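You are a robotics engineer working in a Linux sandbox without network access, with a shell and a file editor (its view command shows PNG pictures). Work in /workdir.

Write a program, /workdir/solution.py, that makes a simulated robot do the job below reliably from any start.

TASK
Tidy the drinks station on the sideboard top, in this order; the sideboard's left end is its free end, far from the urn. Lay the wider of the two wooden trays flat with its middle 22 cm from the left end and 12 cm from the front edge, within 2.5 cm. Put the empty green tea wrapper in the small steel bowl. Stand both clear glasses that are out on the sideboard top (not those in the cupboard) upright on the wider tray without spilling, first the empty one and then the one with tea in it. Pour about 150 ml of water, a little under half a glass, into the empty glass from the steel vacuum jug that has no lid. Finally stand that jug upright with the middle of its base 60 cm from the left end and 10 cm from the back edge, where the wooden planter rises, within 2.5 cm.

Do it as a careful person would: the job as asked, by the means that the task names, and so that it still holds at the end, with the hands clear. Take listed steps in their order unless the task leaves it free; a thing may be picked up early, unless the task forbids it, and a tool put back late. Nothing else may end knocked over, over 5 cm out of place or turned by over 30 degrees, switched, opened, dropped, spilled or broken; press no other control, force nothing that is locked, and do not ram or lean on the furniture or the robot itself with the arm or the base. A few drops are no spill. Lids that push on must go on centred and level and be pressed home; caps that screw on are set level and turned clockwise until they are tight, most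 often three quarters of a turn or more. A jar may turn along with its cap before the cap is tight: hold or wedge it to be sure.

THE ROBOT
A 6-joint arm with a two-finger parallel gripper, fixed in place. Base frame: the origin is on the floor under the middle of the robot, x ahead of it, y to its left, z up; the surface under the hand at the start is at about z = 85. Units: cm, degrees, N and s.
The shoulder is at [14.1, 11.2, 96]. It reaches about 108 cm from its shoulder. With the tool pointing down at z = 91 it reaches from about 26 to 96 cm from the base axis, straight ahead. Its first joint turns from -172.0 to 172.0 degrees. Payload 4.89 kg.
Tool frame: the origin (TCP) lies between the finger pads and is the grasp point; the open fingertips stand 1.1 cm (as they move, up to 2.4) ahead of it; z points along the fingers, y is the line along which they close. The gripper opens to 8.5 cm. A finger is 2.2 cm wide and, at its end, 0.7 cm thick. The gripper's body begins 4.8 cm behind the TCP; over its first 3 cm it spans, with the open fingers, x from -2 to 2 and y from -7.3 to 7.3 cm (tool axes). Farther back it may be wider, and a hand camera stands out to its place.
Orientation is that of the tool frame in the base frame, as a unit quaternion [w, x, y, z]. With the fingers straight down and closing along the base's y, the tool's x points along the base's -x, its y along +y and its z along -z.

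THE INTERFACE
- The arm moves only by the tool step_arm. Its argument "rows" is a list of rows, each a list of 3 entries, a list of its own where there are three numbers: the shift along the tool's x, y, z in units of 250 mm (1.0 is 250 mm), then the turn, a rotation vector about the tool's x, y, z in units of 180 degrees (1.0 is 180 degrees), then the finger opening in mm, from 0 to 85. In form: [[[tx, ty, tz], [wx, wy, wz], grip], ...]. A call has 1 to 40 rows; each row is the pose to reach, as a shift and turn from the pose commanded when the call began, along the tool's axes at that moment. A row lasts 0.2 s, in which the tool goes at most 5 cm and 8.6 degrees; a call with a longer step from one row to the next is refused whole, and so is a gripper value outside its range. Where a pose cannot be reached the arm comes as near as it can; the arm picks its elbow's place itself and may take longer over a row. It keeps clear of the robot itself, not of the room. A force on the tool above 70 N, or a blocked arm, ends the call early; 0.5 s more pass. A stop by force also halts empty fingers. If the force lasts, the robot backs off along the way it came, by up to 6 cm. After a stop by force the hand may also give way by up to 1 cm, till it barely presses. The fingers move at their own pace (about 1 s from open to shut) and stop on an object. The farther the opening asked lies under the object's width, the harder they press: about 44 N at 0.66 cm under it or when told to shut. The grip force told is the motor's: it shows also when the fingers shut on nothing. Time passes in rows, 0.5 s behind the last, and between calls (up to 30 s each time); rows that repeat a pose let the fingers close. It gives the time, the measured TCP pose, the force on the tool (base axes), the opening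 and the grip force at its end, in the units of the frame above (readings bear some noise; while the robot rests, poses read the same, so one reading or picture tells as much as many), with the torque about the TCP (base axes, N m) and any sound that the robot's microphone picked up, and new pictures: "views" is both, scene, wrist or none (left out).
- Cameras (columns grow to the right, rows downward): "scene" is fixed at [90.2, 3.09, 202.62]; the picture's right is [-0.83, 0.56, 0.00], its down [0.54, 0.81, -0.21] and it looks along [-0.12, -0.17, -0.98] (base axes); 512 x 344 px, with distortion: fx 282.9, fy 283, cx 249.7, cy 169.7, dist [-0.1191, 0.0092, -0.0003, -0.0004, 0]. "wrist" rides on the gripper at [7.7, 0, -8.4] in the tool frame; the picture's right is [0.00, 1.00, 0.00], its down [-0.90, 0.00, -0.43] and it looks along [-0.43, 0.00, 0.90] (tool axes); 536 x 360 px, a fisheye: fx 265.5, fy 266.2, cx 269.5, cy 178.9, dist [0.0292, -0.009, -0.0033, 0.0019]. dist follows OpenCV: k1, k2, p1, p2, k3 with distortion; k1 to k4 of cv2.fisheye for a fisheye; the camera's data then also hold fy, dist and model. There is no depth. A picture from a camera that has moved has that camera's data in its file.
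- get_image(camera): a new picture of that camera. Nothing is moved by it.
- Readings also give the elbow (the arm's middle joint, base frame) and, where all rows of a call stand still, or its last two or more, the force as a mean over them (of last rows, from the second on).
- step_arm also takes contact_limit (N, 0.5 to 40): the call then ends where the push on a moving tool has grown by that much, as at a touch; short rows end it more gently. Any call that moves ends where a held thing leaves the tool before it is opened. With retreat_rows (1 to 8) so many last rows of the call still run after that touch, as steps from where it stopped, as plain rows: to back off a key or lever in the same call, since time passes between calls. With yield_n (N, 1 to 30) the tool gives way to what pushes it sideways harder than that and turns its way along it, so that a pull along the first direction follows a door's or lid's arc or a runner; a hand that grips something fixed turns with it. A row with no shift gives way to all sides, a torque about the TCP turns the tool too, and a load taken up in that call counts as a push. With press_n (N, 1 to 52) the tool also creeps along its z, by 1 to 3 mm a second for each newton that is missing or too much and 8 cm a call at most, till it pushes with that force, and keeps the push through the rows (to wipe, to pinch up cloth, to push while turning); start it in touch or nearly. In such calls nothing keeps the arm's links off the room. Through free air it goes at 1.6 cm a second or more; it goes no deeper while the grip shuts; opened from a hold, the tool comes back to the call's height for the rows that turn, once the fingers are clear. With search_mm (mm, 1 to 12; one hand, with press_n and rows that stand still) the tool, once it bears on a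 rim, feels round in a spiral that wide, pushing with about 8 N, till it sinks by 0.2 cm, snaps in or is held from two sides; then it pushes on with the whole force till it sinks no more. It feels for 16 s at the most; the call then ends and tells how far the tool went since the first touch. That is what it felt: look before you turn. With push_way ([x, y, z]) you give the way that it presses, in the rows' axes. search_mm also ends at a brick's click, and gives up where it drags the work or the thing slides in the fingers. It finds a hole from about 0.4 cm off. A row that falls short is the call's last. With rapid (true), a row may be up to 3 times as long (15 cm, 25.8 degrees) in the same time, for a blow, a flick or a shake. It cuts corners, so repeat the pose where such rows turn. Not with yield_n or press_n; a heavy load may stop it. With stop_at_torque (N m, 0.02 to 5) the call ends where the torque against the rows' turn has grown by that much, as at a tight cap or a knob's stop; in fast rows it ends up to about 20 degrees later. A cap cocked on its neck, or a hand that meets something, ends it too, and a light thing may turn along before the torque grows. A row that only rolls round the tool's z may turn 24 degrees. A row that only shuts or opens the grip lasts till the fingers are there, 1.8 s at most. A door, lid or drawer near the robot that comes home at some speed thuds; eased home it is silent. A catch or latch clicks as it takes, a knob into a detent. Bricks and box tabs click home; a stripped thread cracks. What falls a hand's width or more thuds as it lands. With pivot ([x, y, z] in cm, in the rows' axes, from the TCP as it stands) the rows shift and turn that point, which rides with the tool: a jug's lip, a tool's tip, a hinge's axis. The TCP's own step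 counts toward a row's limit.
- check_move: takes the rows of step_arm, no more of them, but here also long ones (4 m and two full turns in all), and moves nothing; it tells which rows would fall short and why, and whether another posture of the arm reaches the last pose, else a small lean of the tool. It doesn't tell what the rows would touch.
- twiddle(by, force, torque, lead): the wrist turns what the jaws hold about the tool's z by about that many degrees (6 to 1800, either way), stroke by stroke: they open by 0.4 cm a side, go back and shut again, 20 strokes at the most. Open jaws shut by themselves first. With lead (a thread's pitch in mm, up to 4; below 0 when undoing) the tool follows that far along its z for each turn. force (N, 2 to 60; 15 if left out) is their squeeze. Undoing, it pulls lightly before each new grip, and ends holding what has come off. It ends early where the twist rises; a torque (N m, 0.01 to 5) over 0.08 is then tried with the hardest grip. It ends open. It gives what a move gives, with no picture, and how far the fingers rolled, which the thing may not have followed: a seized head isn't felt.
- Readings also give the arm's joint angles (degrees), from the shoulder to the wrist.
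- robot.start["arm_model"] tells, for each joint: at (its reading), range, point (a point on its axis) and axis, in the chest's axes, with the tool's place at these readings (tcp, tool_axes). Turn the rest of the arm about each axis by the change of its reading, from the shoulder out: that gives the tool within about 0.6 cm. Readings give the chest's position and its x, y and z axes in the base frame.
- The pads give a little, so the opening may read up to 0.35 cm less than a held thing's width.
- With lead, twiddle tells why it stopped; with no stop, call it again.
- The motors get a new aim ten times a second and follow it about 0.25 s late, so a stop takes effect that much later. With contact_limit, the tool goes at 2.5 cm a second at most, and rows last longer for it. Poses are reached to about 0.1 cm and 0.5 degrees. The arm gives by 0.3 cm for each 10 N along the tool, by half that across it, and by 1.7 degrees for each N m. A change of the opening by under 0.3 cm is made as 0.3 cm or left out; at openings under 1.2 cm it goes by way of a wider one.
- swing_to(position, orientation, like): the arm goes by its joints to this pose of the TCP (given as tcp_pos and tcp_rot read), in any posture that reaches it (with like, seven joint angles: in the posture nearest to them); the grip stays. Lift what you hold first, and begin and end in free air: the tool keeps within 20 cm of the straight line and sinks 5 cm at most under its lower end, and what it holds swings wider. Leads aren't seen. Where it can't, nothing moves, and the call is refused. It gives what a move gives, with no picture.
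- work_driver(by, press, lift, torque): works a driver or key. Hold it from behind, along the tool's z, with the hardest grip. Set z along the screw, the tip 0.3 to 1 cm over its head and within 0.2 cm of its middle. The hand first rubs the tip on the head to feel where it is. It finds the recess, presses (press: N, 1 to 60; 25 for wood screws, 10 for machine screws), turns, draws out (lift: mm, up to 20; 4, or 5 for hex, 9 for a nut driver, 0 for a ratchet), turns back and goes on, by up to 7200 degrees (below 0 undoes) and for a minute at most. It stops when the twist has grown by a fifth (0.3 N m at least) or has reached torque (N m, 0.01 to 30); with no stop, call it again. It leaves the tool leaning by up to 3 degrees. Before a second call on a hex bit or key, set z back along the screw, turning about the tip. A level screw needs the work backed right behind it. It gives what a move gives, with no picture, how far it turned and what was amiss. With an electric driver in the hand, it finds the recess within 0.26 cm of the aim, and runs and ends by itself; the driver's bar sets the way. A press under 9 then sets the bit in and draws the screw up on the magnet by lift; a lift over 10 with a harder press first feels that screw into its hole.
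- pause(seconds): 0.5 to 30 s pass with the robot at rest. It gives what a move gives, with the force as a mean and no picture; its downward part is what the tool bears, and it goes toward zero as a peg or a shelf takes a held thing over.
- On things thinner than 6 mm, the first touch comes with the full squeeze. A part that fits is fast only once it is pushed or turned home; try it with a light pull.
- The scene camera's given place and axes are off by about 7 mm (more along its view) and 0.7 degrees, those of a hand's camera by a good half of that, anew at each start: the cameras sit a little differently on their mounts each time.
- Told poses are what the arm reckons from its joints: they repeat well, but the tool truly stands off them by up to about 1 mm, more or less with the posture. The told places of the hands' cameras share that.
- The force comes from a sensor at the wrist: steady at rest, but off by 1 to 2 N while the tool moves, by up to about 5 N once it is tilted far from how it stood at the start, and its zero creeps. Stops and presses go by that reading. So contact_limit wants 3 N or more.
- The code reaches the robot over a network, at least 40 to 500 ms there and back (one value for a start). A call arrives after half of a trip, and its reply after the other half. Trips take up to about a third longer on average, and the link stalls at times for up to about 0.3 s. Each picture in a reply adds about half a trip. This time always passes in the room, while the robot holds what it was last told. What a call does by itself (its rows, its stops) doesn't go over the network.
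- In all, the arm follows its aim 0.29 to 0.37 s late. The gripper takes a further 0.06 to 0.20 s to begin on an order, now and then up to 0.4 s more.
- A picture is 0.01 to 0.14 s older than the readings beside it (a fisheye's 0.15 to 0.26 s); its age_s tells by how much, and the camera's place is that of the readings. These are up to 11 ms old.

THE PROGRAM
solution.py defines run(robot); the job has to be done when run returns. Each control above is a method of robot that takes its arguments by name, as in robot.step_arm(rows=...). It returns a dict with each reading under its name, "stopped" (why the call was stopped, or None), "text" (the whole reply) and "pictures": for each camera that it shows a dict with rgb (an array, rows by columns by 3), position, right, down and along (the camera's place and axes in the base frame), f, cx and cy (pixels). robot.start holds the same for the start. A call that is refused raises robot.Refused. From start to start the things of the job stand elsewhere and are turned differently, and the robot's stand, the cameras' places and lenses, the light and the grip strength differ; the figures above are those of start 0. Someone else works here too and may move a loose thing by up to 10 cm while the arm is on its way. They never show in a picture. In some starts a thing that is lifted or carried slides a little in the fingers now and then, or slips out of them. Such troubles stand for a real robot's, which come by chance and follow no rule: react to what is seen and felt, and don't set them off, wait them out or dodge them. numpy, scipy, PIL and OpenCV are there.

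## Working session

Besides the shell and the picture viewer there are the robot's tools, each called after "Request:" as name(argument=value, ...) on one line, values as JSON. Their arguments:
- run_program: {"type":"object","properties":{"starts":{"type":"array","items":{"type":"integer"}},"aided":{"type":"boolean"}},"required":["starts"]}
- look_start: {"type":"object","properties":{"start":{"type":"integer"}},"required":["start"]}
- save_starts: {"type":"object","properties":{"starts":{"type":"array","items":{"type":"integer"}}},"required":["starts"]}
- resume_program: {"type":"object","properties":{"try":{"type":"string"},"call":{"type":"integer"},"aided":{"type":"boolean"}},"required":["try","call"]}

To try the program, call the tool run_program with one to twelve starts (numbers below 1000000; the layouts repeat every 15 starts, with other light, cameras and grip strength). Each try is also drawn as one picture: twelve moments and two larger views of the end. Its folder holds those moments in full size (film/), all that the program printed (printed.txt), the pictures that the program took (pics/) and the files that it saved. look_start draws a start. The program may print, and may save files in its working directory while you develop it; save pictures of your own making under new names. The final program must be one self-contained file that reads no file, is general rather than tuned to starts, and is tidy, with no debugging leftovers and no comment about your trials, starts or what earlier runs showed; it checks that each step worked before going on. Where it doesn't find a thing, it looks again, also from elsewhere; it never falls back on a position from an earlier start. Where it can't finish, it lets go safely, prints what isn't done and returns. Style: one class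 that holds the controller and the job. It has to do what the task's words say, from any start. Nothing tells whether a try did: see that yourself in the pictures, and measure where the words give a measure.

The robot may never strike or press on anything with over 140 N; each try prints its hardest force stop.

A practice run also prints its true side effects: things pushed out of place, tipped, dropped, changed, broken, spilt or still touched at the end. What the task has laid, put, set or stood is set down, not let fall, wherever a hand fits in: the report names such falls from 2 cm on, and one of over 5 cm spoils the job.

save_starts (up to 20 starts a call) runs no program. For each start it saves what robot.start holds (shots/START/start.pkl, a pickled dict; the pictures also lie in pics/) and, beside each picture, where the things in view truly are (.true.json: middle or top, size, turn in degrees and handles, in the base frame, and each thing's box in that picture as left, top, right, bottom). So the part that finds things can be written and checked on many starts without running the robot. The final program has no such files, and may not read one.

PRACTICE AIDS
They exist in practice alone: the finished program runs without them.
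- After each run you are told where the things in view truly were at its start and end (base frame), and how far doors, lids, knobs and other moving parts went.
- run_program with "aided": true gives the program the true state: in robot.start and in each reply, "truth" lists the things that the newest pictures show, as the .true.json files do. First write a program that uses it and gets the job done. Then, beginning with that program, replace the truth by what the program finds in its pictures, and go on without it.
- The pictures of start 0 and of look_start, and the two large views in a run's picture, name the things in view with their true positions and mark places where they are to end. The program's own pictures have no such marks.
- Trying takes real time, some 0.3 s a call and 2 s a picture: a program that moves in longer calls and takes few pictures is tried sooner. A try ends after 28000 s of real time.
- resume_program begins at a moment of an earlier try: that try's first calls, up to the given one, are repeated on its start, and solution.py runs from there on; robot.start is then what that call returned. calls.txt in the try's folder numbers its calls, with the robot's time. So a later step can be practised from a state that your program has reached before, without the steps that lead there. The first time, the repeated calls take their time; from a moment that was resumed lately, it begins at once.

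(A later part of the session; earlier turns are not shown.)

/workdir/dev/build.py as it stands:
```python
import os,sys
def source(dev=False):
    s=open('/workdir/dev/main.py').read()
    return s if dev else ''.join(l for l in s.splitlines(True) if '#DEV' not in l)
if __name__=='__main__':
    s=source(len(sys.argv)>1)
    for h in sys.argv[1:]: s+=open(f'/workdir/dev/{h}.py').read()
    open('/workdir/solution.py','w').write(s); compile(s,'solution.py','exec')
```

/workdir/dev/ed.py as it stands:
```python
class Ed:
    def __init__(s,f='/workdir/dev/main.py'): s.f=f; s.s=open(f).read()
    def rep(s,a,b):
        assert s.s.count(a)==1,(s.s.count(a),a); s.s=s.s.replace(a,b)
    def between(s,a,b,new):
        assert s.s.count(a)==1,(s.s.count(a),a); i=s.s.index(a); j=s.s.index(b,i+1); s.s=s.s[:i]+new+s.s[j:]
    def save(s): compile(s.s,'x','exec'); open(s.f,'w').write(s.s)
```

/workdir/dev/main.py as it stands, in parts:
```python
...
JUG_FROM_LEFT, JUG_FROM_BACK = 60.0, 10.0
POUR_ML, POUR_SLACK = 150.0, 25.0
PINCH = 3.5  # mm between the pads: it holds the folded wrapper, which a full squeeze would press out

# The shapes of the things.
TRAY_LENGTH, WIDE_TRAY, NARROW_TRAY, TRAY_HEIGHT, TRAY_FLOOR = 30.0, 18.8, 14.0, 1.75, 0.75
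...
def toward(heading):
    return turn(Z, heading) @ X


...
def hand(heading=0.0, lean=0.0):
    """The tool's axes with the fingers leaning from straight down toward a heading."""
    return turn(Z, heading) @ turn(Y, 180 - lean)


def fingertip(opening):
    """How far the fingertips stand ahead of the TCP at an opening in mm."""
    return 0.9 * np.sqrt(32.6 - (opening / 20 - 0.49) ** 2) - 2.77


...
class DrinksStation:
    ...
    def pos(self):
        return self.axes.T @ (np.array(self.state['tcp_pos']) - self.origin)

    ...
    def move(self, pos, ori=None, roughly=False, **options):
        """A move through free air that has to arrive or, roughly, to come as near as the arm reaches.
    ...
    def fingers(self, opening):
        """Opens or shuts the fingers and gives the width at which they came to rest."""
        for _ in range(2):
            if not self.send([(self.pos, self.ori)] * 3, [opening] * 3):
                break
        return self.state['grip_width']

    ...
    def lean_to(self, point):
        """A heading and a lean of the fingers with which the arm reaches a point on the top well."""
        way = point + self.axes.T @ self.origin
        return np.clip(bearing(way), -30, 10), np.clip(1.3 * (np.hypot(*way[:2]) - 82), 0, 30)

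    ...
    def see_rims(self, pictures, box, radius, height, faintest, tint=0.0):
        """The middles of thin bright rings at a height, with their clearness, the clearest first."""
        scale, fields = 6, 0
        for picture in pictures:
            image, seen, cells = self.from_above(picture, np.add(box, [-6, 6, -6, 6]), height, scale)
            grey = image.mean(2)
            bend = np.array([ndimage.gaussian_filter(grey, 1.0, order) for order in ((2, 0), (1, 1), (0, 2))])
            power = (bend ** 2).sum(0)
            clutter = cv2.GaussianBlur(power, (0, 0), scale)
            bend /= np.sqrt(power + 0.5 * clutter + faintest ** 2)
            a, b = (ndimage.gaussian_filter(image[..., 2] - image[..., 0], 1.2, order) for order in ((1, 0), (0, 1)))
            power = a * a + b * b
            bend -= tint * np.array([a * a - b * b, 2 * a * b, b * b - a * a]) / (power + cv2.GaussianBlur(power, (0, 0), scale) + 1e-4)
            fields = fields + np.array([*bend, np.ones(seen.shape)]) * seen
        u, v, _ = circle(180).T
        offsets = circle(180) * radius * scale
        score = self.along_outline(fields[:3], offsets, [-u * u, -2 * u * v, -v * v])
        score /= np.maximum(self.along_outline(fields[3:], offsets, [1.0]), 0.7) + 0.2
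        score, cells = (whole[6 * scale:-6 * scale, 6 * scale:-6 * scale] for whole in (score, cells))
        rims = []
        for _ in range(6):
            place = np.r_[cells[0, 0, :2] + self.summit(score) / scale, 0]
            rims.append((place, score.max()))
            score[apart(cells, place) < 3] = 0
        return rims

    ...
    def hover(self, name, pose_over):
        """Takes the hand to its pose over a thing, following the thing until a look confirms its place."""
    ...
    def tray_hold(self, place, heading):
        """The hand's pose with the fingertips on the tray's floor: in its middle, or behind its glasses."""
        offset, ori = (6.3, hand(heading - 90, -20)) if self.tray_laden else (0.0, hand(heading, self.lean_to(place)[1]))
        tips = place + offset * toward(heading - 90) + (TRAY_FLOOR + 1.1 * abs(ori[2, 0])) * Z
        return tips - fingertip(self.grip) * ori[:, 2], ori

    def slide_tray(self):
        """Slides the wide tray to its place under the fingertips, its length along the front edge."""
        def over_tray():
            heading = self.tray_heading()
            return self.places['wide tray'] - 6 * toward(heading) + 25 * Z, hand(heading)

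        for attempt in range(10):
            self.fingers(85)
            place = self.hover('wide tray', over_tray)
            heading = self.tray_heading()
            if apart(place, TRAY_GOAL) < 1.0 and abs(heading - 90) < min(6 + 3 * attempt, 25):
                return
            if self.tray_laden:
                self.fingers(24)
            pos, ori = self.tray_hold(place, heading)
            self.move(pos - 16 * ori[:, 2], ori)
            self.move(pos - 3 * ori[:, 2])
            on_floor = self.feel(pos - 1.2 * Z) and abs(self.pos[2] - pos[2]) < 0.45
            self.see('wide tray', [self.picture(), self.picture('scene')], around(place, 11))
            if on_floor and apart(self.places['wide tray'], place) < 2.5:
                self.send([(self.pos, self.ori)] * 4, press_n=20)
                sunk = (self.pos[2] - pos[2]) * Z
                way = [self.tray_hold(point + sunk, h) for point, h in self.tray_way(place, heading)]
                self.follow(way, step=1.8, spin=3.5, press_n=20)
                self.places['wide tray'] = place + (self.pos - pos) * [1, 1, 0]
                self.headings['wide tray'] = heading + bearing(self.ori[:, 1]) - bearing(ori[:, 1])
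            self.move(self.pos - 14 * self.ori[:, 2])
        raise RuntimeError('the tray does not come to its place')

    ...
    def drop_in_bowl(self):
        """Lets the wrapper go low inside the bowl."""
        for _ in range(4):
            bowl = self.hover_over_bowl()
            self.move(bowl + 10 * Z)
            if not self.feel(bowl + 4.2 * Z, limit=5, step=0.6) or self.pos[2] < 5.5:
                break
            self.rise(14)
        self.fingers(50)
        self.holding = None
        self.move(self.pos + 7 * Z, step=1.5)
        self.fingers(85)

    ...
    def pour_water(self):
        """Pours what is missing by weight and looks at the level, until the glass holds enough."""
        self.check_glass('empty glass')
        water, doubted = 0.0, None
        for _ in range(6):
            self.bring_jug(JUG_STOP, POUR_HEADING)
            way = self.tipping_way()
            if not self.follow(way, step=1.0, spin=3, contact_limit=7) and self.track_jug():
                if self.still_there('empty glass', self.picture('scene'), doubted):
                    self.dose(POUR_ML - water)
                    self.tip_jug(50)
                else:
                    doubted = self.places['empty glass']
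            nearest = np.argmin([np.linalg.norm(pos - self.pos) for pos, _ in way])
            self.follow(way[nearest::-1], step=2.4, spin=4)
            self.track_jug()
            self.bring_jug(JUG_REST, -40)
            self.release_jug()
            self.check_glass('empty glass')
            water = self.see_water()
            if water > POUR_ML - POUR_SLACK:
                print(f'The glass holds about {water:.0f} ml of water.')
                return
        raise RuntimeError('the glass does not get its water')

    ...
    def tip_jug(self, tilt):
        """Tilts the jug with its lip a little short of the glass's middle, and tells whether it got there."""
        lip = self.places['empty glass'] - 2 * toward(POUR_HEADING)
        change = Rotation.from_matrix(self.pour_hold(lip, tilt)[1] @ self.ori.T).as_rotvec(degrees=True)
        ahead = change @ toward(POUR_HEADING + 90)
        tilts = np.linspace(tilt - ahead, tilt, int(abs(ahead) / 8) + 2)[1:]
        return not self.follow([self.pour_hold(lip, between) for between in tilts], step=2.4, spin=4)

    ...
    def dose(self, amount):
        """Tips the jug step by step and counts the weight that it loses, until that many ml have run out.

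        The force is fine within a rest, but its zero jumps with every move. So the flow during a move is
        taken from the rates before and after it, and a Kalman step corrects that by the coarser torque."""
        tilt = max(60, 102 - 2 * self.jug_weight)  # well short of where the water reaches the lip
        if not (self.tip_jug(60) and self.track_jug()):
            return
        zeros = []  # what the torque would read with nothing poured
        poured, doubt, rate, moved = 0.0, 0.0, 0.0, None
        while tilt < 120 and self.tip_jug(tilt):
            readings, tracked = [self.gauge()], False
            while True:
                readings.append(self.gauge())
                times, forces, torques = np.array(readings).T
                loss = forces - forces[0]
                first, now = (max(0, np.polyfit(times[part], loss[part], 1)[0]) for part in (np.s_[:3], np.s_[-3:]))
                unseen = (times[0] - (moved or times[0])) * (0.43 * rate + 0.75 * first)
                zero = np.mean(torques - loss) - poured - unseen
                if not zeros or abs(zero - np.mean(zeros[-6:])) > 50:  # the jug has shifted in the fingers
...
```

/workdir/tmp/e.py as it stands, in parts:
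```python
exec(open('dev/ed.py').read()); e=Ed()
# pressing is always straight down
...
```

```bash
cd /workdir && cp dev/main.py dev/main_v3.py && python - <<'E'
exec(open('dev/ed.py').read()); e=Ed()
e.rep("""        offset, ori = (6.3, hand(heading - 90, -20)) if self.tray_laden else (0.0, hand(heading, self.lean_to(place)[1]))
        tips = place + offset * toward(heading - 90) + (TRAY_FLOOR + 1.1 * abs(ori[2, 0])) * Z
        return tips - fingertip(self.grip) * ori[:, 2], ori
""","""        if self.tray_laden:
            tips, ori = place + 5.3 * toward(heading - 90) + 0.25 * Z, hand(heading - 90, -25)
        else:
            tips, ori = place, hand(heading, self.lean_to(place)[1])
        return tips + (TRAY_FLOOR + 1.1 * abs(ori[2, 0])) * Z - fingertip(self.grip) * ori[:, 2], ori
""")
e.rep("                self.fingers(24)\n","                self.fingers(50)\n")
e.rep("abs(self.pos[2] - pos[2]) < 0.45","abs(self.pos[2] - pos[2]) < 0.5")
e.rep("""        for _ in range(6):
            place = self.hover('wrapper', lambda: (self.places['wrapper'] + 3 * X + 16 * Z, hand()))
            self.move(place + 8 * Z, hand(self.headings['wrapper']))
""","""        for attempt in range(9):
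            place = self.hover('wrapper', lambda: (self.places['wrapper'] + 3 * X + 16 * Z, hand()))
            # A wrapper that slipped out stands as a thin fold, and is then pinched from end to end.
            heading = self.headings['wrapper'] + (90 if attempt else 0)
            self.move(place + 8 * Z, hand((heading + 90) % 180 - 90))
""")
e.rep("                    self.dose(POUR_ML - water)\n","                    self.dose(POUR_ML - water)\n")
e.save()
E
grep -h "POUR\|HEFT" runs/027_start40/log.txt | tail -32; grep -h "POUR\|HEFT" runs/027_start48/log.txt | tail -22
```

```text
 387.9 POUR hand 80.5 jug 82.0 total -6.1 rate 0.0 lip [ 0.09  2.01 10.78]
 390.5 POUR hand 80.5 jug 80.4 total -9.0 rate 0.0 lip [ 0.04  1.46 11.36]
 395.9 POUR hand 82.0 jug 82.0 total 6.9 rate 0.6 lip [ 0.2   1.95 10.95]
 398.6 POUR hand 82.0 jug 81.8 total 8.9 rate 0.7 lip [ 0.1   1.96 11.01]
 403.2 POUR hand 83.5 jug 83.4 total 4.2 rate 1.1 lip [ 0.01  2.07 10.82]
 405.8 POUR hand 83.5 jug 83.3 total 4.1 rate 0.7 lip [ 0.21  2.02 10.81]
 410.3 POUR hand 85.0 jug 85.1 total 4.9 rate 0.6 lip [ 0.24  2.06 10.81]
 412.9 POUR hand 85.0 jug 84.6 total 2.4 rate 0.0 lip [ 0.31  1.92 10.97]
 417.4 POUR hand 86.5 jug 85.5 total -4.9 rate 0.0 lip [ 0.27  1.89 10.89]
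 420.1 POUR hand 86.5 jug 85.2 total -4.5 rate 0.0 lip [ 0.14  1.86 10.98]
 424.6 POUR hand 88.0 jug 87.0 total -4.6 rate 0.0 lip [ 0.16  2.05 10.85]
 427.2 POUR hand 88.0 jug 86.6 total -6.1 rate 0.0 lip [ 0.21  1.88 10.96]
 431.7 POUR hand 89.5 jug 88.0 total -0.6 rate 1.1 lip [ 0.14  2.01 10.86]
 434.4 POUR hand 89.5 jug 87.9 total -2.3 rate 0.2 lip [ 0.32  1.97 10.87]
 438.9 POUR hand 91.0 jug 89.5 total 8.5 rate 1.7 lip [ 0.27  1.96 10.78]
 441.5 POUR hand 91.0 jug 89.0 total 10.7 rate 1.4 lip [ 0.47  1.85 10.87]
 446.1 POUR hand 92.5 jug 90.4 total 26.1 rate 7.8 lip [ 0.01  2.06 10.88]
 447.8 POUR hand 92.5 jug 90.4 total 28.1 rate 5.4 lip [ 0.01  2.06 10.88]
 449.5 POUR hand 92.5 jug 90.4 total 36.3 rate 3.9 lip [ 0.01  2.06 10.88]
 452.2 POUR hand 92.5 jug 90.4 total 44.7 rate 3.6 lip [-0.06  2.09 10.86]
 456.7 POUR hand 93.8 jug 91.6 total 62.7 rate 6.2 lip [ 0.16  1.96 10.86]
 458.4 POUR hand 93.8 jug 91.8 total 76.9 rate 6.4 lip [ 0.22  1.99 10.84]
 460.1 POUR hand 93.8 jug 91.8 total 82.5 rate 4.8 lip [ 0.22  1.99 10.84]
 462.9 POUR hand 93.8 jug 91.6 total 90.4 rate 2.9 lip [ 0.23  1.98 10.87]
 467.3 POUR hand 94.5 jug 92.0 total 125.6 rate 6.6 lip [ 0.16  1.97 10.87]
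 469.0 POUR hand 94.5 jug 92.0 total 131.3 rate 5.4 lip [ 0.16  1.97 10.87]
 470.7 POUR hand 94.5 jug 92.0 total 135.9 rate 3.6 lip [ 0.16  1.97 10.87]
 473.4 POUR hand 94.5 jug 92.0 total 142.7 rate 2.8 lip [ 0.08  1.95 10.91]
 477.9 POUR hand 95.0 jug 92.9 total 165.5 rate 4.0 lip [ 0.18  2.   10.82]
 557.0 HEFT 180
 726.0 HEFT 181
 404.9 POUR hand 84.6 jug 83.4 total 6.9 rate 2.7 lip [ 0.2   1.91 10.83]
 406.9 POUR hand 84.6 jug 83.7 total 5.7 rate 1.1 lip [-0.09  1.88 10.72]
 410.9 POUR hand 86.1 jug 85.5 total 0.8 rate 0.6 lip [ 0.22  2.02 10.79]
 412.9 POUR hand 86.1 jug 85.5 total -1.2 rate 0.0 lip [ 0.59  1.93 10.78]
 416.9 POUR hand 87.6 jug 87.2 total 9.4 rate 3.2 lip [ 0.14  2.05 10.84]
 418.8 POUR hand 87.6 jug 87.0 total 7.7 rate 1.7 lip [-0.12  2.06 10.82]
 422.8 POUR hand 89.1 jug 88.0 total 6.9 rate 2.0 lip [ 0.25  1.92 10.88]
 424.8 POUR hand 89.1 jug 88.1 total -2.1 rate 0.0 lip [ 0.17  2.   10.93]
 428.8 POUR hand 90.6 jug 90.0 total 32.8 rate 10.2 lip [ 0.17  2.07 10.83]
 430.4 POUR hand 90.6 jug 90.0 total 43.7 rate 8.2 lip [ 0.17  2.07 10.83]
 431.9 POUR hand 90.6 jug 90.1 total 51.7 rate 5.6 lip [ 0.14  2.11 10.81]
 433.4 POUR hand 90.6 jug 90.2 total 61.8 rate 5.4 lip [ 0.15  2.12 10.8 ]
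 435.0 POUR hand 90.6 jug 90.2 total 64.7 rate 3.6 lip [ 0.15  2.12 10.81]
 437.0 POUR hand 90.6 jug 90.1 total 75.7 rate 3.5 lip [ 0.21  2.07 10.82]
 441.0 POUR hand 91.5 jug 90.7 total 101.3 rate 5.7 lip [ 0.24  1.97 10.86]
 442.5 POUR hand 91.5 jug 90.7 total 102.5 rate 4.0 lip [ 0.24  1.97 10.86]
 444.5 POUR hand 91.5 jug 90.5 total 105.2 rate 2.3 lip [ 0.16  1.93 10.9 ]
 448.5 POUR hand 92.1 jug 91.0 total 118.3 rate 3.2 lip [ 0.11  1.94 10.85]
 450.4 POUR hand 92.1 jug 91.0 total 127.3 rate 3.5 lip [ 0.05  1.91 10.85]
 454.4 POUR hand 92.6 jug 91.6 total 160.7 rate 8.2 lip [ 0.21  1.98 10.84]
 516.9 HEFT 158
 666.4 HEFT 159
```

```bash
cd /workdir && python - <<'E'
exec(open('dev/ed.py').read()); e=Ed()
e.rep("""        while tilt < 120 and self.tip_jug(tilt):
""","""        while tilt < 120 and poured < amount - POUR_STEP / 2 and self.tip_jug(tilt):
""")
e.rep("""POUR_ML, POUR_SLACK = 150.0, 25.0
""","""POUR_ML, POUR_SLACK = 150.0, 25.0
POUR_STEP = 24.0  # the ml that the smallest further tilt lets out
""")
e.save()
E
python dev/build.py hook exp3
```

```text
(no output)
```

Request:
run_program(starts=[50,51,53,56,57,20,22,23], aided=true)

```text
start 50: the program ran to its end; ended at 970 s after 546 calls; force stops 0; side effects: none; picture: runs/029_start50/film.png
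truly, at the start (base frame, cm): wide wooden tray middle [88.5, 8.8, 85.9], turned -163.0 degrees; sideboard top top [73.9, -57.5, 85.0], turned -90.0 degrees; empty tea wrapper middle [48.7, -45.3, 86.1], its own corners [[45.6, -44.0, 86.1], [46.4, -49.1, 86.0], [53.3, -47.4, 86.0], [51.6, -40.9, 86.2]], 100% lying open; steel bowl middle [54.3, -5.5, 87.6], turned 85.0 degrees; glass middle [82.4, -45.0, 89.3], turned -127.0 degrees; glass middle [80.0, -19.0, 89.3], turned -90.0 degrees; open vacuum jug middle [102.0, 32.7, 99.9], turned 167.0 degrees; jug row's left end top [103.0, -19.5, 85.0], turned -90.0 degrees
truly, at the end (base frame, cm): wide wooden tray middle [49.5, 19.1, 85.9], turned -93.0 degrees; sideboard top top [73.9, -57.5, 85.0], turned -90.0 degrees; empty tea wrapper middle [54.2, -4.5, 86.5], its own corners [[53.0, -3.7, 87.3], [51.5, -6.1, 85.9], [56.0, -7.0, 87.2], [55.5, -3.3, 85.4]], 40% lying open; steel bowl middle [54.3, -5.5, 87.6], turned 85.0 degrees; glass middle [49.6, 26.0, 90.1], turned -87.0 degrees; glass middle [49.2, 12.3, 90.1], turned -66.0 degrees; open vacuum jug middle [101.9, -17.3, 99.9], turned 73.0 degrees
truly, parts that move: far left sideboard drawer slides from 0 (shut) to 320 (open) mm: 0 at the start, 0 to 0 on the way, 0 at the end; middle left sideboard drawer slides from 0 (shut) to 320 (open) mm: 0 at the start, 0 to 0 on the way, 0 at the end; tea jug lid turns from 0 (shut) to 78 (open) degrees: -0 at the start, -0 to -0 on the way, -0 at the end; water jug lid turns from 0 (shut) to 78 (open) degrees: -0 at the start, -0 to -0 on the way, -0 at the end
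The glass holds about 157 ml of water.
The drinks station is tidy.

start 51: the program ran to its end; ended at 501 s after 287 calls; force stops 0; side effects: none; picture: runs/029_start51/film.png
truly, at the start (base frame, cm): wide wooden tray middle [83.6, 8.2, 85.9], turned -163.0 degrees; sideboard top top [68.9, -57.5, 85.0], turned -90.0 degrees; empty tea wrapper middle [43.7, -45.3, 86.1], its own corners [[40.7, -44.0, 86.1], [41.4, -49.1, 86.0], [48.3, -47.4, 86.0], [46.6, -40.9, 86.2]], 100% lying open; steel bowl middle [54.3, -18.8, 87.6], turned -79.0 degrees; glass middle [78.6, -35.9, 89.3], turned 169.0 degrees; glass middle [69.9, -17.7, 89.3], turned 0.0 degrees; open vacuum jug middle [97.0, 32.7, 99.9], turned 167.0 degrees; jug row's left end top [98.0, -19.5, 85.0], turned -90.0 degrees; torn wrapper scrap middle [54.3, -18.7, 85.5], its own corners [[53.1, -18.9, 85.6], [54.5, -20.4, 85.4], [54.8, -19.1, 85.5], [55.0, -17.0, 85.5]], 100% lying open
truly, at the end (base frame, cm): wide wooden tray middle [45.9, 14.9, 85.9], turned -95.0 degrees; sideboard top top [68.9, -57.5, 85.0], turned -90.0 degrees; empty tea wrapper middle [54.0, -19.0, 87.2], its own corners [[51.4, -18.8, 86.5], [51.0, -20.1, 85.8], [57.9, -18.9, 85.8], [55.9, -16.9, 87.6]], 36% lying open; steel bowl middle [54.3, -18.8, 87.6], turned -79.0 degrees; glass middle [46.6, 21.7, 90.1], turned -166.0 degrees; glass middle [45.5, 8.3, 90.1], turned 22.0 degrees; open vacuum jug middle [97.0, 32.7, 99.9], turned 167.0 degrees; jug row's left end top [98.0, -19.5, 85.0], turned -90.0 degrees
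truly, parts that move: far left sideboard drawer slides from 0 (shut) to 320 (open) mm: 0 at the start, 0 to 0 on the way, 0 at the end; middle left sideboard drawer slides from 0 (shut) to 320 (open) mm: 0 at the start, 0 to 0 on the way, 0 at the end; tea jug lid turns from 0 (shut) to 78 (open) degrees: -0 at the start, -0 to -0 on the way, -0 at the end; water jug lid turns from 0 (shut) to 78 (open) degrees: -0 at the start, -0 to -0 on the way, -0 at the end
Stopped: the tray does not come to its place. Not done: pouring the water; standing the jug in its place; the last check

start 53: the program ran to its end; ended at 500 s after 293 calls; force stops 0; side effects: none; picture: runs/029_start53/film.png
truly, at the start (base frame, cm): wide wooden tray middle [83.3, 1.8, 85.9], turned -163.0 degrees; sideboard top top [68.9, -62.5, 85.0], turned -90.0 degrees; empty tea wrapper middle [43.7, -50.3, 86.1], its own corners [[40.6, -49.0, 86.1], [41.4, -54.1, 86.0], [48.3, -52.4, 86.0], [46.6, -45.9, 86.2]], 100% lying open; steel bowl middle [66.5, -39.3, 87.6], turned 40.0 degrees; glass middle [76.9, -54.2, 89.3], turned 168.0 degrees; glass middle [71.7, -23.8, 89.3], turned 101.0 degrees; open vacuum jug middle [97.0, 27.7, 99.9], turned 167.0 degrees; jug row's left end top [98.0, -24.5, 85.0], turned -90.0 degrees
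truly, at the end (base frame, cm): wide wooden tray middle [46.5, 10.0, 85.9], turned -95.0 degrees; sideboard top top [68.9, -62.5, 85.0], turned -90.0 degrees; empty tea wrapper middle [67.6, -39.1, 85.8], its own corners [[68.0, -39.6, 85.9], [67.9, -40.3, 87.3], [69.0, -40.0, 85.7], [66.0, -38.2, 85.9]], 25% lying open; steel bowl middle [66.5, -39.3, 87.6], turned 40.0 degrees; glass middle [47.8, 16.9, 90.1], turned -165.0 degrees; glass middle [46.4, 3.2, 90.1], turned 120.0 degrees; open vacuum jug middle [97.0, 27.7, 99.9], turned 167.0 degrees; jug row's left end top [98.0, -24.5, 85.0], turned -90.0 degrees
truly, parts that move: far left sideboard drawer slides from 0 (shut) to 320 (open) mm: 0 at the start, 0 to 0 on the way, 0 at the end; tea jug lid turns from 0 (shut) to 78 (open) degrees: -0 at the start, -0 to -0 on the way, -0 at the end; water jug lid turns from 0 (shut) to 78 (open) degrees: -0 at the start, -0 to -0 on the way, -0 at the end
Stopped: the tray does not come to its place. Not done: pouring the water; standing the jug in its place; the last check

start 56: the program ran to its end; ended at 783 s after 462 calls; force stops 0; side effects: none; picture: runs/029_start56/film.png
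truly, at the start (base frame, cm): wide wooden tray middle [89.7, -0.4, 85.9], turned -163.0 degrees; sideboard top top [68.9, -67.5, 85.0], turned -90.0 degrees; empty tea wrapper middle [43.7, -55.3, 86.1], its own corners [[40.7, -54.0, 86.1], [41.4, -59.1, 86.0], [48.3, -57.4, 86.0], [46.6, -50.9, 86.2]], 100% lying open; steel bowl middle [62.3, -44.4, 87.6], turned 123.0 degrees; glass middle [84.8, -47.4, 89.3], turned -90.0 degrees; glass middle [72.8, -28.1, 89.3], turned -123.0 degrees; open vacuum jug middle [97.0, 22.7, 99.9], turned 167.0 degrees; jug row's left end top [98.0, -29.5, 85.0], turned -90.0 degrees; torn wrapper scrap middle [62.3, -44.5, 85.5], its own corners [[63.4, -43.8, 85.6], [61.5, -43.0, 85.4], [61.8, -44.3, 85.5], [62.3, -46.3, 85.5]], 100% lying open; narrow wooden tray middle [44.0, -55.0, 85.9], turned -90.0 degrees
truly, at the end (base frame, cm): wide wooden tray middle [43.8, 8.4, 85.9], turned -90.0 degrees; sideboard top top [68.9, -67.5, 85.0], turned -90.0 degrees; empty tea wrapper middle [62.1, -43.3, 86.3], its own corners [[60.5, -42.4, 85.9], [59.5, -44.7, 86.4], [63.2, -45.6, 87.6], [63.8, -42.7, 85.4]], 47% lying open; steel bowl middle [62.3, -44.4, 87.6], turned 123.0 degrees; glass middle [44.4, 15.0, 90.1], turned -62.0 degrees; glass middle [44.1, 1.4, 90.1], turned -103.0 degrees; open vacuum jug middle [97.3, -28.1, 99.9], turned 75.0 degrees
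truly, parts that move: far left sideboard drawer slides from 0 (shut) to 320 (open) mm: 0 at the start, 0 to 0 on the way, 0 at the end; middle left sideboard drawer slides from 0 (shut) to 320 (open) mm: 0 at the start, 0 to 0 on the way, 0 at the end; tea jug lid turns from 0 (shut) to 78 (open) degrees: -0 at the start, -0 to -0 on the way, -0 at the end; water jug lid turns from 0 (shut) to 78 (open) degrees: -0 at the start, -0 to -0 on the way, -0 at the end
The glass holds about 138 ml of water.
The drinks station is tidy.

start 57: the program ran to its end; ended at 533 s after 257 calls; force stops 0; side effects: none; picture: runs/029_start57/film.png
truly, at the start (base frame, cm): wide wooden tray middle [78.8, 1.4, 85.9], turned -163.0 degrees; sideboard top top [68.9, -62.5, 85.0], turned -90.0 degrees; empty tea wrapper middle [43.7, -50.3, 86.1], its own corners [[40.6, -49.0, 86.1], [41.4, -54.1, 86.0], [48.3, -52.4, 86.0], [46.6, -45.9, 86.2]], 100% lying open; steel bowl middle [47.0, -18.5, 87.6], turned -53.0 degrees; glass middle [79.1, -45.1, 89.3], turned -177.0 degrees; glass middle [77.5, -20.8, 89.3], turned 174.0 degrees; open vacuum jug middle [97.0, 27.7, 99.9], turned 167.0 degrees; jug row's left end top [98.0, -24.5, 85.0], turned -90.0 degrees; narrow wooden tray middle [44.0, -50.0, 85.9], turned -90.0 degrees
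truly, at the end (base frame, cm): wide wooden tray middle [45.8, 9.2, 85.9], turned -93.0 degrees; sideboard top top [68.9, -62.5, 85.0], turned -90.0 degrees; empty tea wrapper middle [47.1, -18.6, 86.7], its own corners [[45.4, -18.2, 86.5], [44.2, -19.8, 86.1], [48.2, -20.5, 85.4], [49.1, -16.3, 86.0]], 31% lying open; steel bowl middle [47.0, -18.5, 87.6], turned -53.0 degrees; glass middle [46.0, 16.5, 90.1], turned -137.0 degrees; glass middle [45.6, 2.4, 90.1], turned -162.0 degrees; open vacuum jug middle [97.0, 27.7, 99.9], turned 167.0 degrees; jug row's left end top [98.0, -24.5, 85.0], turned -90.0 degrees; torn wrapper scrap middle [47.0, -18.4, 85.5], its own corners [[45.9, -19.2, 85.6], [47.9, -19.9, 85.4], [47.5, -18.5, 85.4], [46.8, -16.6, 85.6]], 100% lying open
truly, parts that move: far left sideboard drawer slides from 0 (shut) to 320 (open) mm: 0 at the start, 0 to 0 on the way, 0 at the end; middle left sideboard drawer slides from 0 (shut) to 320 (open) mm: 0 at the start, 0 to 0 on the way, 0 at the end; tea jug lid turns from 0 (shut) to 78 (open) degrees: -0 at the start, -0 to -0 on the way, -0 at the end; water jug lid turns from 0 (shut) to 78 (open) degrees: -0 at the start, -0 to -0 on the way, -0 at the end
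Stopped: the tray does not come to its place. Not done: pouring the water; standing the jug in its place; the last check

start 20: the program ran to its end; ended at 856 s after 486 calls; force stops 0; side effects: none; picture: runs/029_start20/film.png
truly, at the start (base frame, cm): wide wooden tray middle [88.5, 8.8, 85.9], turned -163.0 degrees; sideboard top top [73.9, -57.5, 85.0], turned -90.0 degrees; empty tea wrapper middle [48.7, -45.3, 86.1], its own corners [[45.6, -44.0, 86.1], [46.4, -49.1, 86.0], [53.3, -47.4, 86.0], [51.6, -40.9, 86.2]], 100% lying open; steel bowl middle [54.3, -5.5, 87.6], turned 85.0 degrees; glass middle [82.4, -45.0, 89.3], turned -127.0 degrees; glass middle [80.0, -19.0, 89.3], turned -90.0 degrees; open vacuum jug middle [102.0, 32.7, 99.9], turned 167.0 degrees; jug row's left end top [103.0, -19.5, 85.0], turned -90.0 degrees; torn wrapper scrap middle [54.3, -5.6, 85.5], its own corners [[55.5, -5.7, 85.6], [54.5, -3.9, 85.4], [53.9, -5.1, 85.5], [53.2, -7.0, 85.5]], 100% lying open; narrow wooden tray middle [49.0, -45.0, 85.9], turned -90.0 degrees
truly, at the end (base frame, cm): wide wooden tray middle [49.0, 18.5, 85.9], turned -92.0 degrees; sideboard top top [73.9, -57.5, 85.0], turned -90.0 degrees; empty tea wrapper middle [54.1, -6.1, 86.2], its own corners [[51.8, -4.9, 86.0], [50.7, -5.3, 85.8], [57.8, -5.0, 85.7], [57.8, -4.2, 87.0]], 64% lying open; steel bowl middle [54.3, -5.5, 87.6], turned 85.0 degrees; glass middle [49.3, 25.3, 90.1], turned -87.0 degrees; glass middle [49.1, 11.6, 90.1], turned -64.0 degrees; open vacuum jug middle [101.0, -16.7, 99.9], turned 73.0 degrees
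truly, parts that move: far left sideboard drawer slides from 0 (shut) to 320 (open) mm: 0 at the start, 0 to 0 on the way, 0 at the end; middle left sideboard drawer slides from 0 (shut) to 320 (open) mm: 0 at the start, 0 to 0 on the way, 0 at the end; tea jug lid turns from 0 (shut) to 78 (open) degrees: -0 at the start, -0 to -0 on the way, -0 at the end; water jug lid turns from 0 (shut) to 78 (open) degrees: -0 at the start, -0 to -0 on the way, -0 at the end
The glass holds about 194 ml of water.
Stopped: the glass holds about 193 ml of water, not 150. Not done: the last check

start 22: the program ran to its end; ended at 470 s after 264 calls; force stops 0; side effects: none; picture: runs/029_start22/film.png
truly, at the start (base frame, cm): wide wooden tray middle [83.8, 2.4, 85.9], turned -163.0 degrees; sideboard top top [68.9, -62.5, 85.0], turned -90.0 degrees; empty tea wrapper middle [43.7, -50.3, 86.1], its own corners [[40.6, -49.0, 86.1], [41.4, -54.1, 86.0], [48.3, -52.4, 86.0], [46.6, -45.9, 86.2]], 100% lying open; steel bowl middle [48.1, -25.9, 87.6], turned -62.0 degrees; glass middle [77.4, -42.6, 89.3], turned 62.0 degrees; glass middle [75.0, -24.0, 89.3], turned -90.0 degrees; open vacuum jug middle [97.0, 27.7, 99.9], turned 167.0 degrees; jug row's left end top [98.0, -24.5, 85.0], turned -90.0 degrees; torn wrapper scrap middle [48.1, -25.8, 85.5], its own corners [[47.0, -26.4, 85.6], [48.8, -27.4, 85.4], [48.6, -26.0, 85.5], [48.2, -24.0, 85.5]], 100% lying open
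truly, at the end (base frame, cm): wide wooden tray middle [45.7, 9.1, 85.9], turned -93.0 degrees; sideboard top top [68.9, -62.5, 85.0], turned -90.0 degrees; empty tea wrapper middle [47.8, -25.0, 86.4], its own corners [[45.8, -24.8, 85.6], [45.6, -26.8, 86.3], [48.9, -27.1, 87.4], [50.0, -24.3, 85.4]], 44% lying open; steel bowl middle [48.1, -25.9, 87.6], turned -62.0 degrees; glass middle [46.6, 16.1, 90.1], turned 89.0 degrees; glass middle [45.4, 2.6, 90.1], turned -64.0 degrees; open vacuum jug middle [97.0, 27.7, 99.9], turned 167.0 degrees; jug row's left end top [98.0, -24.5, 85.0], turned -90.0 degrees
truly, parts that move: far left sideboard drawer slides from 0 (shut) to 320 (open) mm: 0 at the start, 0 to 0 on the way, 0 at the end; middle left sideboard drawer slides from 0 (shut) to 320 (open) mm: 0 at the start, 0 to 0 on the way, 0 at the end; tea jug lid turns from 0 (shut) to 78 (open) degrees: -0 at the start, -0 to -0 on the way, -0 at the end; water jug lid turns from 0 (shut) to 78 (open) degrees: -0 at the start, -0 to -0 on the way, -0 at the end
Stopped: the tray does not come to its place. Not done: pouring the water; standing the jug in its place; the last check

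start 23: the program ran to its end; ended at 655 s after 369 calls; force stops 0; side effects: none; picture: runs/029_start23/film.png
truly, at the start (base frame, cm): wide wooden tray middle [83.3, 1.8, 85.9], turned -163.0 degrees; sideboard top top [68.9, -62.5, 85.0], turned -90.0 degrees; empty tea wrapper middle [43.7, -50.3, 86.1], its own corners [[40.7, -49.0, 86.1], [41.4, -54.1, 86.0], [48.3, -52.4, 86.0], [46.6, -45.9, 86.2]], 100% lying open; steel bowl middle [66.5, -39.3, 87.6], turned 40.0 degrees; glass middle [76.9, -54.2, 89.3], turned 168.0 degrees; glass middle [71.7, -23.8, 89.3], turned 101.0 degrees; open vacuum jug middle [97.0, 27.7, 99.9], turned 167.0 degrees; jug row's left end top [98.0, -24.5, 85.0], turned -90.0 degrees
truly, at the end (base frame, cm): wide wooden tray middle [44.5, 14.0, 85.9], turned -95.0 degrees; sideboard top top [68.9, -62.5, 85.0], turned -90.0 degrees; empty tea wrapper middle [65.9, -38.2, 86.9], its own corners [[63.4, -38.1, 86.3], [63.1, -40.2, 86.2], [70.1, -39.3, 86.2], [67.7, -36.5, 85.4]], 49% lying open; steel bowl middle [66.5, -39.3, 87.6], turned 40.0 degrees; glass middle [45.3, 20.9, 90.1], turned -153.0 degrees; glass middle [44.0, 7.3, 90.1], turned 128.0 degrees; open vacuum jug middle [96.4, -21.9, 99.9], turned 91.0 degrees
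truly, parts that move: far left sideboard drawer slides from 0 (shut) to 320 (open) mm: 0 at the start, 0 to 0 on the way, 0 at the end; tea jug lid turns from 0 (shut) to 78 (open) degrees: -0 at the start, -0 to -0 on the way, -0 at the end; water jug lid turns from 0 (shut) to 78 (open) degrees: -0 at the start, -0 to -0 on the way, -0 at the end
The glass holds about 161 ml of water.
The drinks station is tidy.
```

```bash
cd /workdir && grep -h -A40 "DETOUR" runs/029_start51/log.txt | cut -c1-110 | head -48; grep -h "POUR\|HEFT\|WEIGHT\|DETOUR" runs/029_start20/log.txt | tail -42; grep -c "LIME" runs/029*/log.txt
```

```text
 256.1 DETOUR [ 14. -28.   0.]
 262.5 see wide tray 54 3 [ 12.34 -21.82] 85 err 0.24
 262.5 see empty glass 54 3 [ 13.02 -14.92] 0 err 0.13
 269.6 see wide tray 57 1 [ 12.29 -21.86] 85 err 0.18
 280.6    stop [ 18.84 -22.44   3.15] w 5.04 F [-0.4, -0.6, 0.5] stopped in row 10: the force on the tool chan
 280.6 see wide tray 58 2 [ 12.57 -21.58] -91 err 0.55
 284.1    stop [ 19.31 -23.5    3.19] w 5.07 F [0.1, -0.9, 0.0] stopped in row 4: the held thing left the tool
 292.1 see wide tray 60 1 [ 13.11 -23.03] 84 err 0.12
 303.1    stop [ 19.56 -23.78   3.19] w 5.04 F [-0.1, -0.5, 1.1] stopped in row 10: the force on the tool chan
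 303.1 see wide tray 61 2 [ 13.46 -22.88] -91 err 0.49
 307.0    stop [ 20.21 -24.54   3.23] w 4.73 F [-1.1, 0.1, 2.7] stopped in row 4: the held thing left the tool
 314.8 see wide tray 63 1 [ 14.08 -24.4 ] 85 err 0.07
 325.8    stop [ 20.61 -24.94   3.16] w 5.04 F [0.2, -0.6, 0.6] stopped in row 10: the force on the tool chang
 325.8 see wide tray 64 2 [ 13.93 -24.27] 84 err 0.15
 329.9    stop [ 21.11 -26.45   3.21] w 5.04 F [-1.3, -1.7, 1.1] stopped in row 4: the held thing left the too
 337.9 see wide tray 66 1 [ 14.23 -25.68] 86 err 0.02
 348.9    stop [ 20.72 -26.12   3.16] w 5.04 F [-0.2, -0.6, 0.4] stopped in row 10: the force on the tool chan
 348.9 see wide tray 67 2 [ 14.63 -25.51] -90 err 0.46
 352.6    stop [ 20.64 -27.73   3.19] w 5.12 F [-1.0, -0.2, 3.2] stopped in row 3: the held thing left the too
 360.3 see wide tray 69 1 [ 14.3  -25.72] 85 err 0.10
 361.6 see wide tray 70 1 [ 14.3  -25.66] 85 err 0.10
 372.6    stop [ 20.87 -26.22   3.18] w 5.04 F [0.1, -0.8, 0.4] stopped in row 10: the force on the tool chang
 372.6 see wide tray 71 2 [ 14.29 -25.63] 86 err 0.10
 376.6    stop [ 21.   -26.76   3.21] w 5.12 F [-0.9, -0.8, 1.1] stopped in row 3: the held thing left the too
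 384.6 see wide tray 73 1 [ 14.31 -25.76] 85 err 0.10
 395.6    stop [ 20.9  -26.37   3.19] w 5.04 F [-0.2, -0.7, 0.4] stopped in row 10: the force on the tool chan
 395.6 see wide tray 74 2 [ 14.26 -25.57] 84 err 0.23
 399.6    stop [ 20.93 -27.3    3.24] w 4.81 F [-1.5, 0.4, 2.2] stopped in row 3: the held thing left the tool
 407.6 see wide tray 76 1 [ 14.28 -25.68] 85 err 0.13
 418.7    stop [ 20.78 -26.26   3.18] w 5.04 F [-0.2, -0.7, 0.2] stopped in row 10: the force on the tool chan
 418.7 see wide tray 77 2 [ 14.17 -25.55] 84 err 0.25
 422.4    stop [ 20.55 -27.88   3.19] w 5.07 F [-0.3, -0.1, 0.9] stopped in row 3: the held thing left the too
 430.2 see wide tray 79 1 [ 14.28 -25.78] 84 err 0.07
 431.7 see wide tray 80 1 [ 14.32 -25.77] 86 err 0.11
 442.8    stop [ 20.92 -26.25   3.19] w 5.04 F [-0.1, -0.6, 0.7] stopped in row 10: the force on the tool chan
 442.8 see wide tray 81 2 [ 14.23 -25.69] 84 err 0.11
 446.8    stop [ 20.92 -27.06   3.22] w 4.99 F [-0.3, -0.5, -0.2] stopped in row 3: the held thing left the to
 454.8 see wide tray 83 1 [ 14.26 -25.82] 85 err 0.06
 465.9    stop [ 20.79 -26.39   3.18] w 4.99 F [-0.5, -0.8, 0.7] stopped in row 10: the force on the tool chan
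 465.9 see wide tray 84 2 [ 14.68 -25.61] -90 err 0.50
 470.9    stop [ 21.11 -28.02   4.63] w 4.99 F [-0.6, -0.8, 0.0] stopped in row 2: the held thing left the too
 220.4 DETOUR [ 18. -25.   0.]
 290.0 DETOUR back
 494.2 WEIGHT 11.30 1.8
 538.9 POUR hand 79.4 jug 80.8 total -5.1 rate 0.0 lip [ 0.08  2.03 10.76]
 541.2 POUR hand 79.4 jug 79.5 total -13.5 rate 0.0 lip [ 0.03  1.81 11.17]
 545.4 POUR hand 80.9 jug 80.8 total 1.5 rate 0.0 lip [ 0.26  1.98 10.81]
 547.7 POUR hand 80.9 jug 80.6 total 0.4 rate 0.0 lip [ 0.01  1.91 10.88]
 551.9 POUR hand 82.4 jug 82.4 total 1.2 rate 0.6 lip [ 0.12  2.17 10.78]
 554.2 POUR hand 82.4 jug 82.6 total -1.7 rate 0.0 lip [ 0.21  2.11 10.75]
 558.5 POUR hand 83.9 jug 83.6 total 9.1 rate 3.8 lip [ 0.08  1.9  10.86]
 560.8 POUR hand 83.9 jug 83.5 total 3.4 rate 0.6 lip [ 0.18  1.87 10.85]
 565.0 POUR hand 85.4 jug 84.9 total -1.4 rate 0.0 lip [ 0.38  1.91 10.92]
 567.3 POUR hand 85.4 jug 84.7 total 1.8 rate 0.3 lip [ 0.36  1.97 10.97]
 571.5 POUR hand 86.9 jug 86.7 total -1.4 rate 0.0 lip [ 0.09  2.1  10.88]
 573.8 POUR hand 86.9 jug 86.7 total -4.0 rate 0.0 lip [ 0.25  2.05 10.86]
 578.0 POUR hand 88.4 jug 88.0 total 7.4 rate 3.2 lip [ 0.15  1.95 10.83]
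 580.4 POUR hand 88.4 jug 87.9 total 5.4 rate 1.2 lip [ 0.22  1.98 10.82]
 584.5 POUR hand 89.9 jug 89.3 total 9.3 rate 3.2 lip [ 0.19  1.96 10.85]
 586.9 POUR hand 89.9 jug 89.3 total 5.5 rate 0.9 lip [ 0.26  1.84 10.85]
 591.3 POUR hand 91.4 jug 91.0 total 86.7 rate 14.7 lip [ 0.2   2.04 10.79]
 592.9 POUR hand 91.4 jug 91.0 total 60.8 rate 11.5 lip [ 0.2   2.04 10.8 ]
 594.5 POUR hand 91.4 jug 91.0 total 74.8 rate 8.6 lip [ 0.2   2.04 10.8 ]
 596.2 POUR hand 91.4 jug 91.2 total 85.7 rate 7.7 lip [ 0.22  2.08 10.77]
 597.8 POUR hand 91.4 jug 91.2 total 93.4 rate 6.2 lip [ 0.22  2.08 10.77]
 599.4 POUR hand 91.4 jug 91.2 total 95.1 rate 3.5 lip [ 0.22  2.08 10.77]
 601.7 POUR hand 91.4 jug 90.9 total 99.5 rate 1.9 lip [ 0.31  2.08 10.87]
 605.9 POUR hand 92.0 jug 91.3 total 99.9 rate 3.2 lip [ 0.03  2.05 10.89]
 608.2 POUR hand 92.0 jug 92.1 total 105.5 rate 2.9 lip [-0.03  2.24 10.65]
 612.4 POUR hand 92.6 jug 92.4 total 120.3 rate 4.5 lip [ 0.25  1.88 10.84]
 614.7 POUR hand 92.6 jug 92.4 total 129.0 rate 4.4 lip [ 0.19  1.87 10.91]
 618.9 POUR hand 93.1 jug 93.0 total 150.7 rate 5.4 lip [ 0.22  2.04 10.89]
 687.5 HEFT 194
 727.8 WEIGHT 9.46 1.8
 853.9 HEFT 193
runs/029_start20/log.txt:2
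runs/029_start22/log.txt:2
runs/029_start23/log.txt:2
runs/029_start50/log.txt:2
runs/029_start51/log.txt:2
runs/029_start53/log.txt:3
runs/029_start56/log.txt:2
runs/029_start57/log.txt:2
```

```bash
cd /workdir && cat dev/rep.py; grep -h "TRACK" runs/029_start20/log.txt | sed -n 8,22p | cut -c1-120; ls runs | grep start14; grep -h "wide tray" $(ls -d runs/*start14 | tail -1)/log.txt | head -20
```

```text
import pickle,glob,sys,numpy as np,cv2,time
np.set_printoptions(precision=2, suppress=True, linewidth=170)
exec(open('/workdir/dev/build.py').read().split('if __name__')[0]); exec(source())
class Fake: start={}; Refused=KeyError
def load(run):
    sh=pickle.load(open(sorted(glob.glob(f'/workdir/runs/{run}*/'),key=lambda p:len(p))[0]+'shots.pkl','rb')); d=DrinksStation(Fake())
    d.origin,d.axes,d.mounts=sh[-1]['origin'],sh[-1]['axes'],sh[-1]['mounts']
    for s in sh: s['pic']['log']=np.log(s['pic']['rgb'].astype(np.float32)+10)
    return d,sh,[s['pic'] for s in sh]
def true(d,s,name): return [d.axes.T@(np.array(t['centre'])-d.origin) for t in s['truth'] if t['name']==name]
def gam(im,g=0.7): return (255*(np.clip(im[:,:,::-1],0,255)/255.)**g).astype(np.uint8)
def mont(ims,cols=3,scale=1.0,out='/workdir/tmp/m.png'):
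    h,w=ims[0].shape[:2]; o=[cv2.resize(i,(int(w*scale),int(h*scale)),interpolation=cv2.INTER_CUBIC) for i in ims]
    while len(o)%cols: o.append(o[0]*0)
    cv2.imwrite(out,np.vstack([np.hstack(o[i:i+cols]) for i in range(0,len(o),cols)]))
def lab(im,t): im=im.copy(); cv2.putText(im,str(t),(5,18),0,0.55,(0,255,255),1); return im
if __name__=='__main__':
    d,sh,P=load(sys.argv[1]); mont([lab(gam(P[int(i)]['rgb']),i) for i in sys.argv[2].split(',')],int(sys.argv[3]) if len(sys.argv)>3 else 3,float(sys.argv[4]) if len(sys.argv)>4 else 1)
 558.5 TRACK 109 [16.1  16.35 13.47] hd -96 tilt 83.5 m 1.45 w 1.51 errC [ 0.08 -0.48 -0.04] true tilt 83 low 6.9
 565.0 TRACK 111 [15.96 16.43 14.19] hd -95 tilt 84.7 m 1.45 w 1.51 errC [ 0.09 -0.39 -0.01] true tilt 84 low 7.6
 571.5 TRACK 113 [16.01 16.36 15.15] hd -96 tilt 86.7 m 1.47 w 1.51 errC [ 0.07 -0.38  0.02] true tilt 86 low 8.5
 578.0 TRACK 115 [15.81 16.2  15.73] hd -95 tilt 87.9 m 1.48 w 1.51 errC [ 0.13 -0.4  -0.11] true tilt 87 low 9.1
 584.5 TRACK 117 [15.66 15.96 16.45] hd -95 tilt 89.3 m 1.48 w 1.51 errC [ 0.13 -0.4  -0.03] true tilt 89 low 9.9
 599.4 TRACK 119 [15.7  16.02 17.35] hd -95 tilt 90.9 m 1.46 w 1.51 errC [ 0.17 -0.41 -0.07] true tilt 90 low 10.7
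 605.9 TRACK 121 [15.7  16.01 17.72] hd -95 tilt 92.1 m 1.44 w 1.51 errC [ 0.18 -0.35 -0.1 ] true tilt 91 low 11.0
 612.4 TRACK 123 [15.67 15.63 18.13] hd -95 tilt 92.4 m 1.42 w 1.51 errC [ 0.18 -0.35 -0.07] true tilt 91 low 11.3
 630.0 TRACK 125 [ 34.36 -11.79   4.76] hd -99 tilt 7.9 m 1.25 w 1.76 errC [ 0.34 -0.28  0.32] true tilt 8 low 3.5
 642.4 TRACK 127 [ 57.91 -14.62   2.8 ] hd -46 tilt 9.5 m 1.32 w 1.80 errC [ 0.18 -0.01  0.32] true tilt 9 low 1.4
 727.8 TRACK 141 [ 54.59 -13.24   3.03] hd -51 tilt 9.8 m 1.23 w 1.80 errC [ 0.15 -0.14 -0.02] true tilt 8 low 2.1
 749.5 TRACK 143 [ 62.5  -50.28   3.28] hd -91 tilt 8.3 m 1.46 w 1.80 errC [ 0.4  -0.25  0.34] true tilt 8 low 2.0
 752.6 TRACK 145 [ 61.38 -49.63   3.02] hd -94 tilt 1.0 m 1.37 w 1.84 errC [ 0.25 -0.22  0.35] true tilt 1 low 2.5
 759.0 TRACK 147 [ 64.3  -59.85   2.07] hd -92 tilt 2.5 m 1.43 w 1.84 errC [ 0.34 -0.23  0.17] true tilt 1 low 1.7
 761.7 TRACK 149 [ 64.18 -59.76   1.39] hd -92 tilt 1.8 m 1.40 w 1.87 errC [ 0.29 -0.22  0.32] true tilt 1 low 0.9
018_start14
020_start14
023_start14
024_start14
  36.0 see wide tray 6 5 [ 45.47 -34.7 ] 17 err 0.20
  44.3 see wide tray 11 1 [ 45.54 -34.51] 17 err 0.24
  50.3 see wide tray 12 2 [ 45.04 -34.74] 16 err 0.32
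  63.5 see wide tray 14 1 [ 20.15 -25.51] 44 err 0.08
  69.7 see wide tray 15 2 [ 20.08 -25.37] 44 err 0.08
  81.2 see wide tray 17 1 [ 13.52 -23.5 ] 62 err 0.23
  83.3 see wide tray 18 1 [ 13.43 -23.5 ] 61 err 0.14
  89.3 see wide tray 19 2 [ 13.35 -23.52] 60 err 0.08
  99.6 see wide tray 21 1 [ 12.44 -22.35] 84 err 0.10
```

```bash
cd /workdir && python dev/rep.py 029_start20 116,122,117,123 2 1.3; for r in 018 020 023; do echo $r; grep -h "wide tray" runs/${r}_start14/log.txt | head -8; done
```

```text
018
  36.0 see wide tray 6 5 [ 45.42 -34.84] 17 err 0.13
  43.4 see wide tray 11 1 [ 45.42 -34.69] 18 err 0.09
  48.3 see wide tray 12 2 [ 45.4 -34.8] 17 err 0.09
  60.4 see wide tray 14 1 [ 19.79 -25.24] 43 err 0.09
  65.5 see wide tray 15 2 [ 19.76 -25.18] 43 err 0.11
  76.0 see wide tray 17 1 [ 13.97 -21.93] 71 err 0.16
  77.7 see wide tray 18 1 [ 14.1  -21.77] 70 err 0.13
  82.6 see wide tray 19 2 [ 23.37 -21.2 ] 71 err 0.20
020
  36.0 see wide tray 6 5 [ 45.44 -34.72] 17 err 0.15
  43.6 see wide tray 11 1 [ 45.36 -34.62] 18 err 0.04
  48.7 see wide tray 12 2 [ 45.34 -34.7 ] 15 err 0.07
  60.8 see wide tray 14 1 [ 19.72 -25.11] 44 err 0.12
  65.9 see wide tray 15 2 [ 27.85 -23.93] 44 err 0.14
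  69.4 see wide tray 17 1 [ 27.78 -24.02] 44 err 0.10
  74.4 see wide tray 18 2 [ 27.59 -24.05] 43 err 0.17
  84.8 see wide tray 20 1 [ 12.77 -21.53] 84 err 0.09
023
  36.0 see wide tray 6 5 [ 45.43 -34.7 ] 17 err 0.16
  44.5 see wide tray 11 1 [ 45.36 -34.56] 18 err 0.08
  50.5 see wide tray 12 2 [ 45.3  -34.65] 17 err 0.03
  63.8 see wide tray 14 1 [ 19.71 -25.09] 43 err 0.09
  69.8 see wide tray 15 2 [ 19.75 -25.13] 43 err 0.09
  81.4 see wide tray 17 1 [ 14.31 -21.92] 70 err 0.14
  83.1 see wide tray 18 1 [ 14.27 -21.81] 70 err 0.09
  89.1 see wide tray 19 2 [ 14.31 -21.77] 69 err 0.15
```

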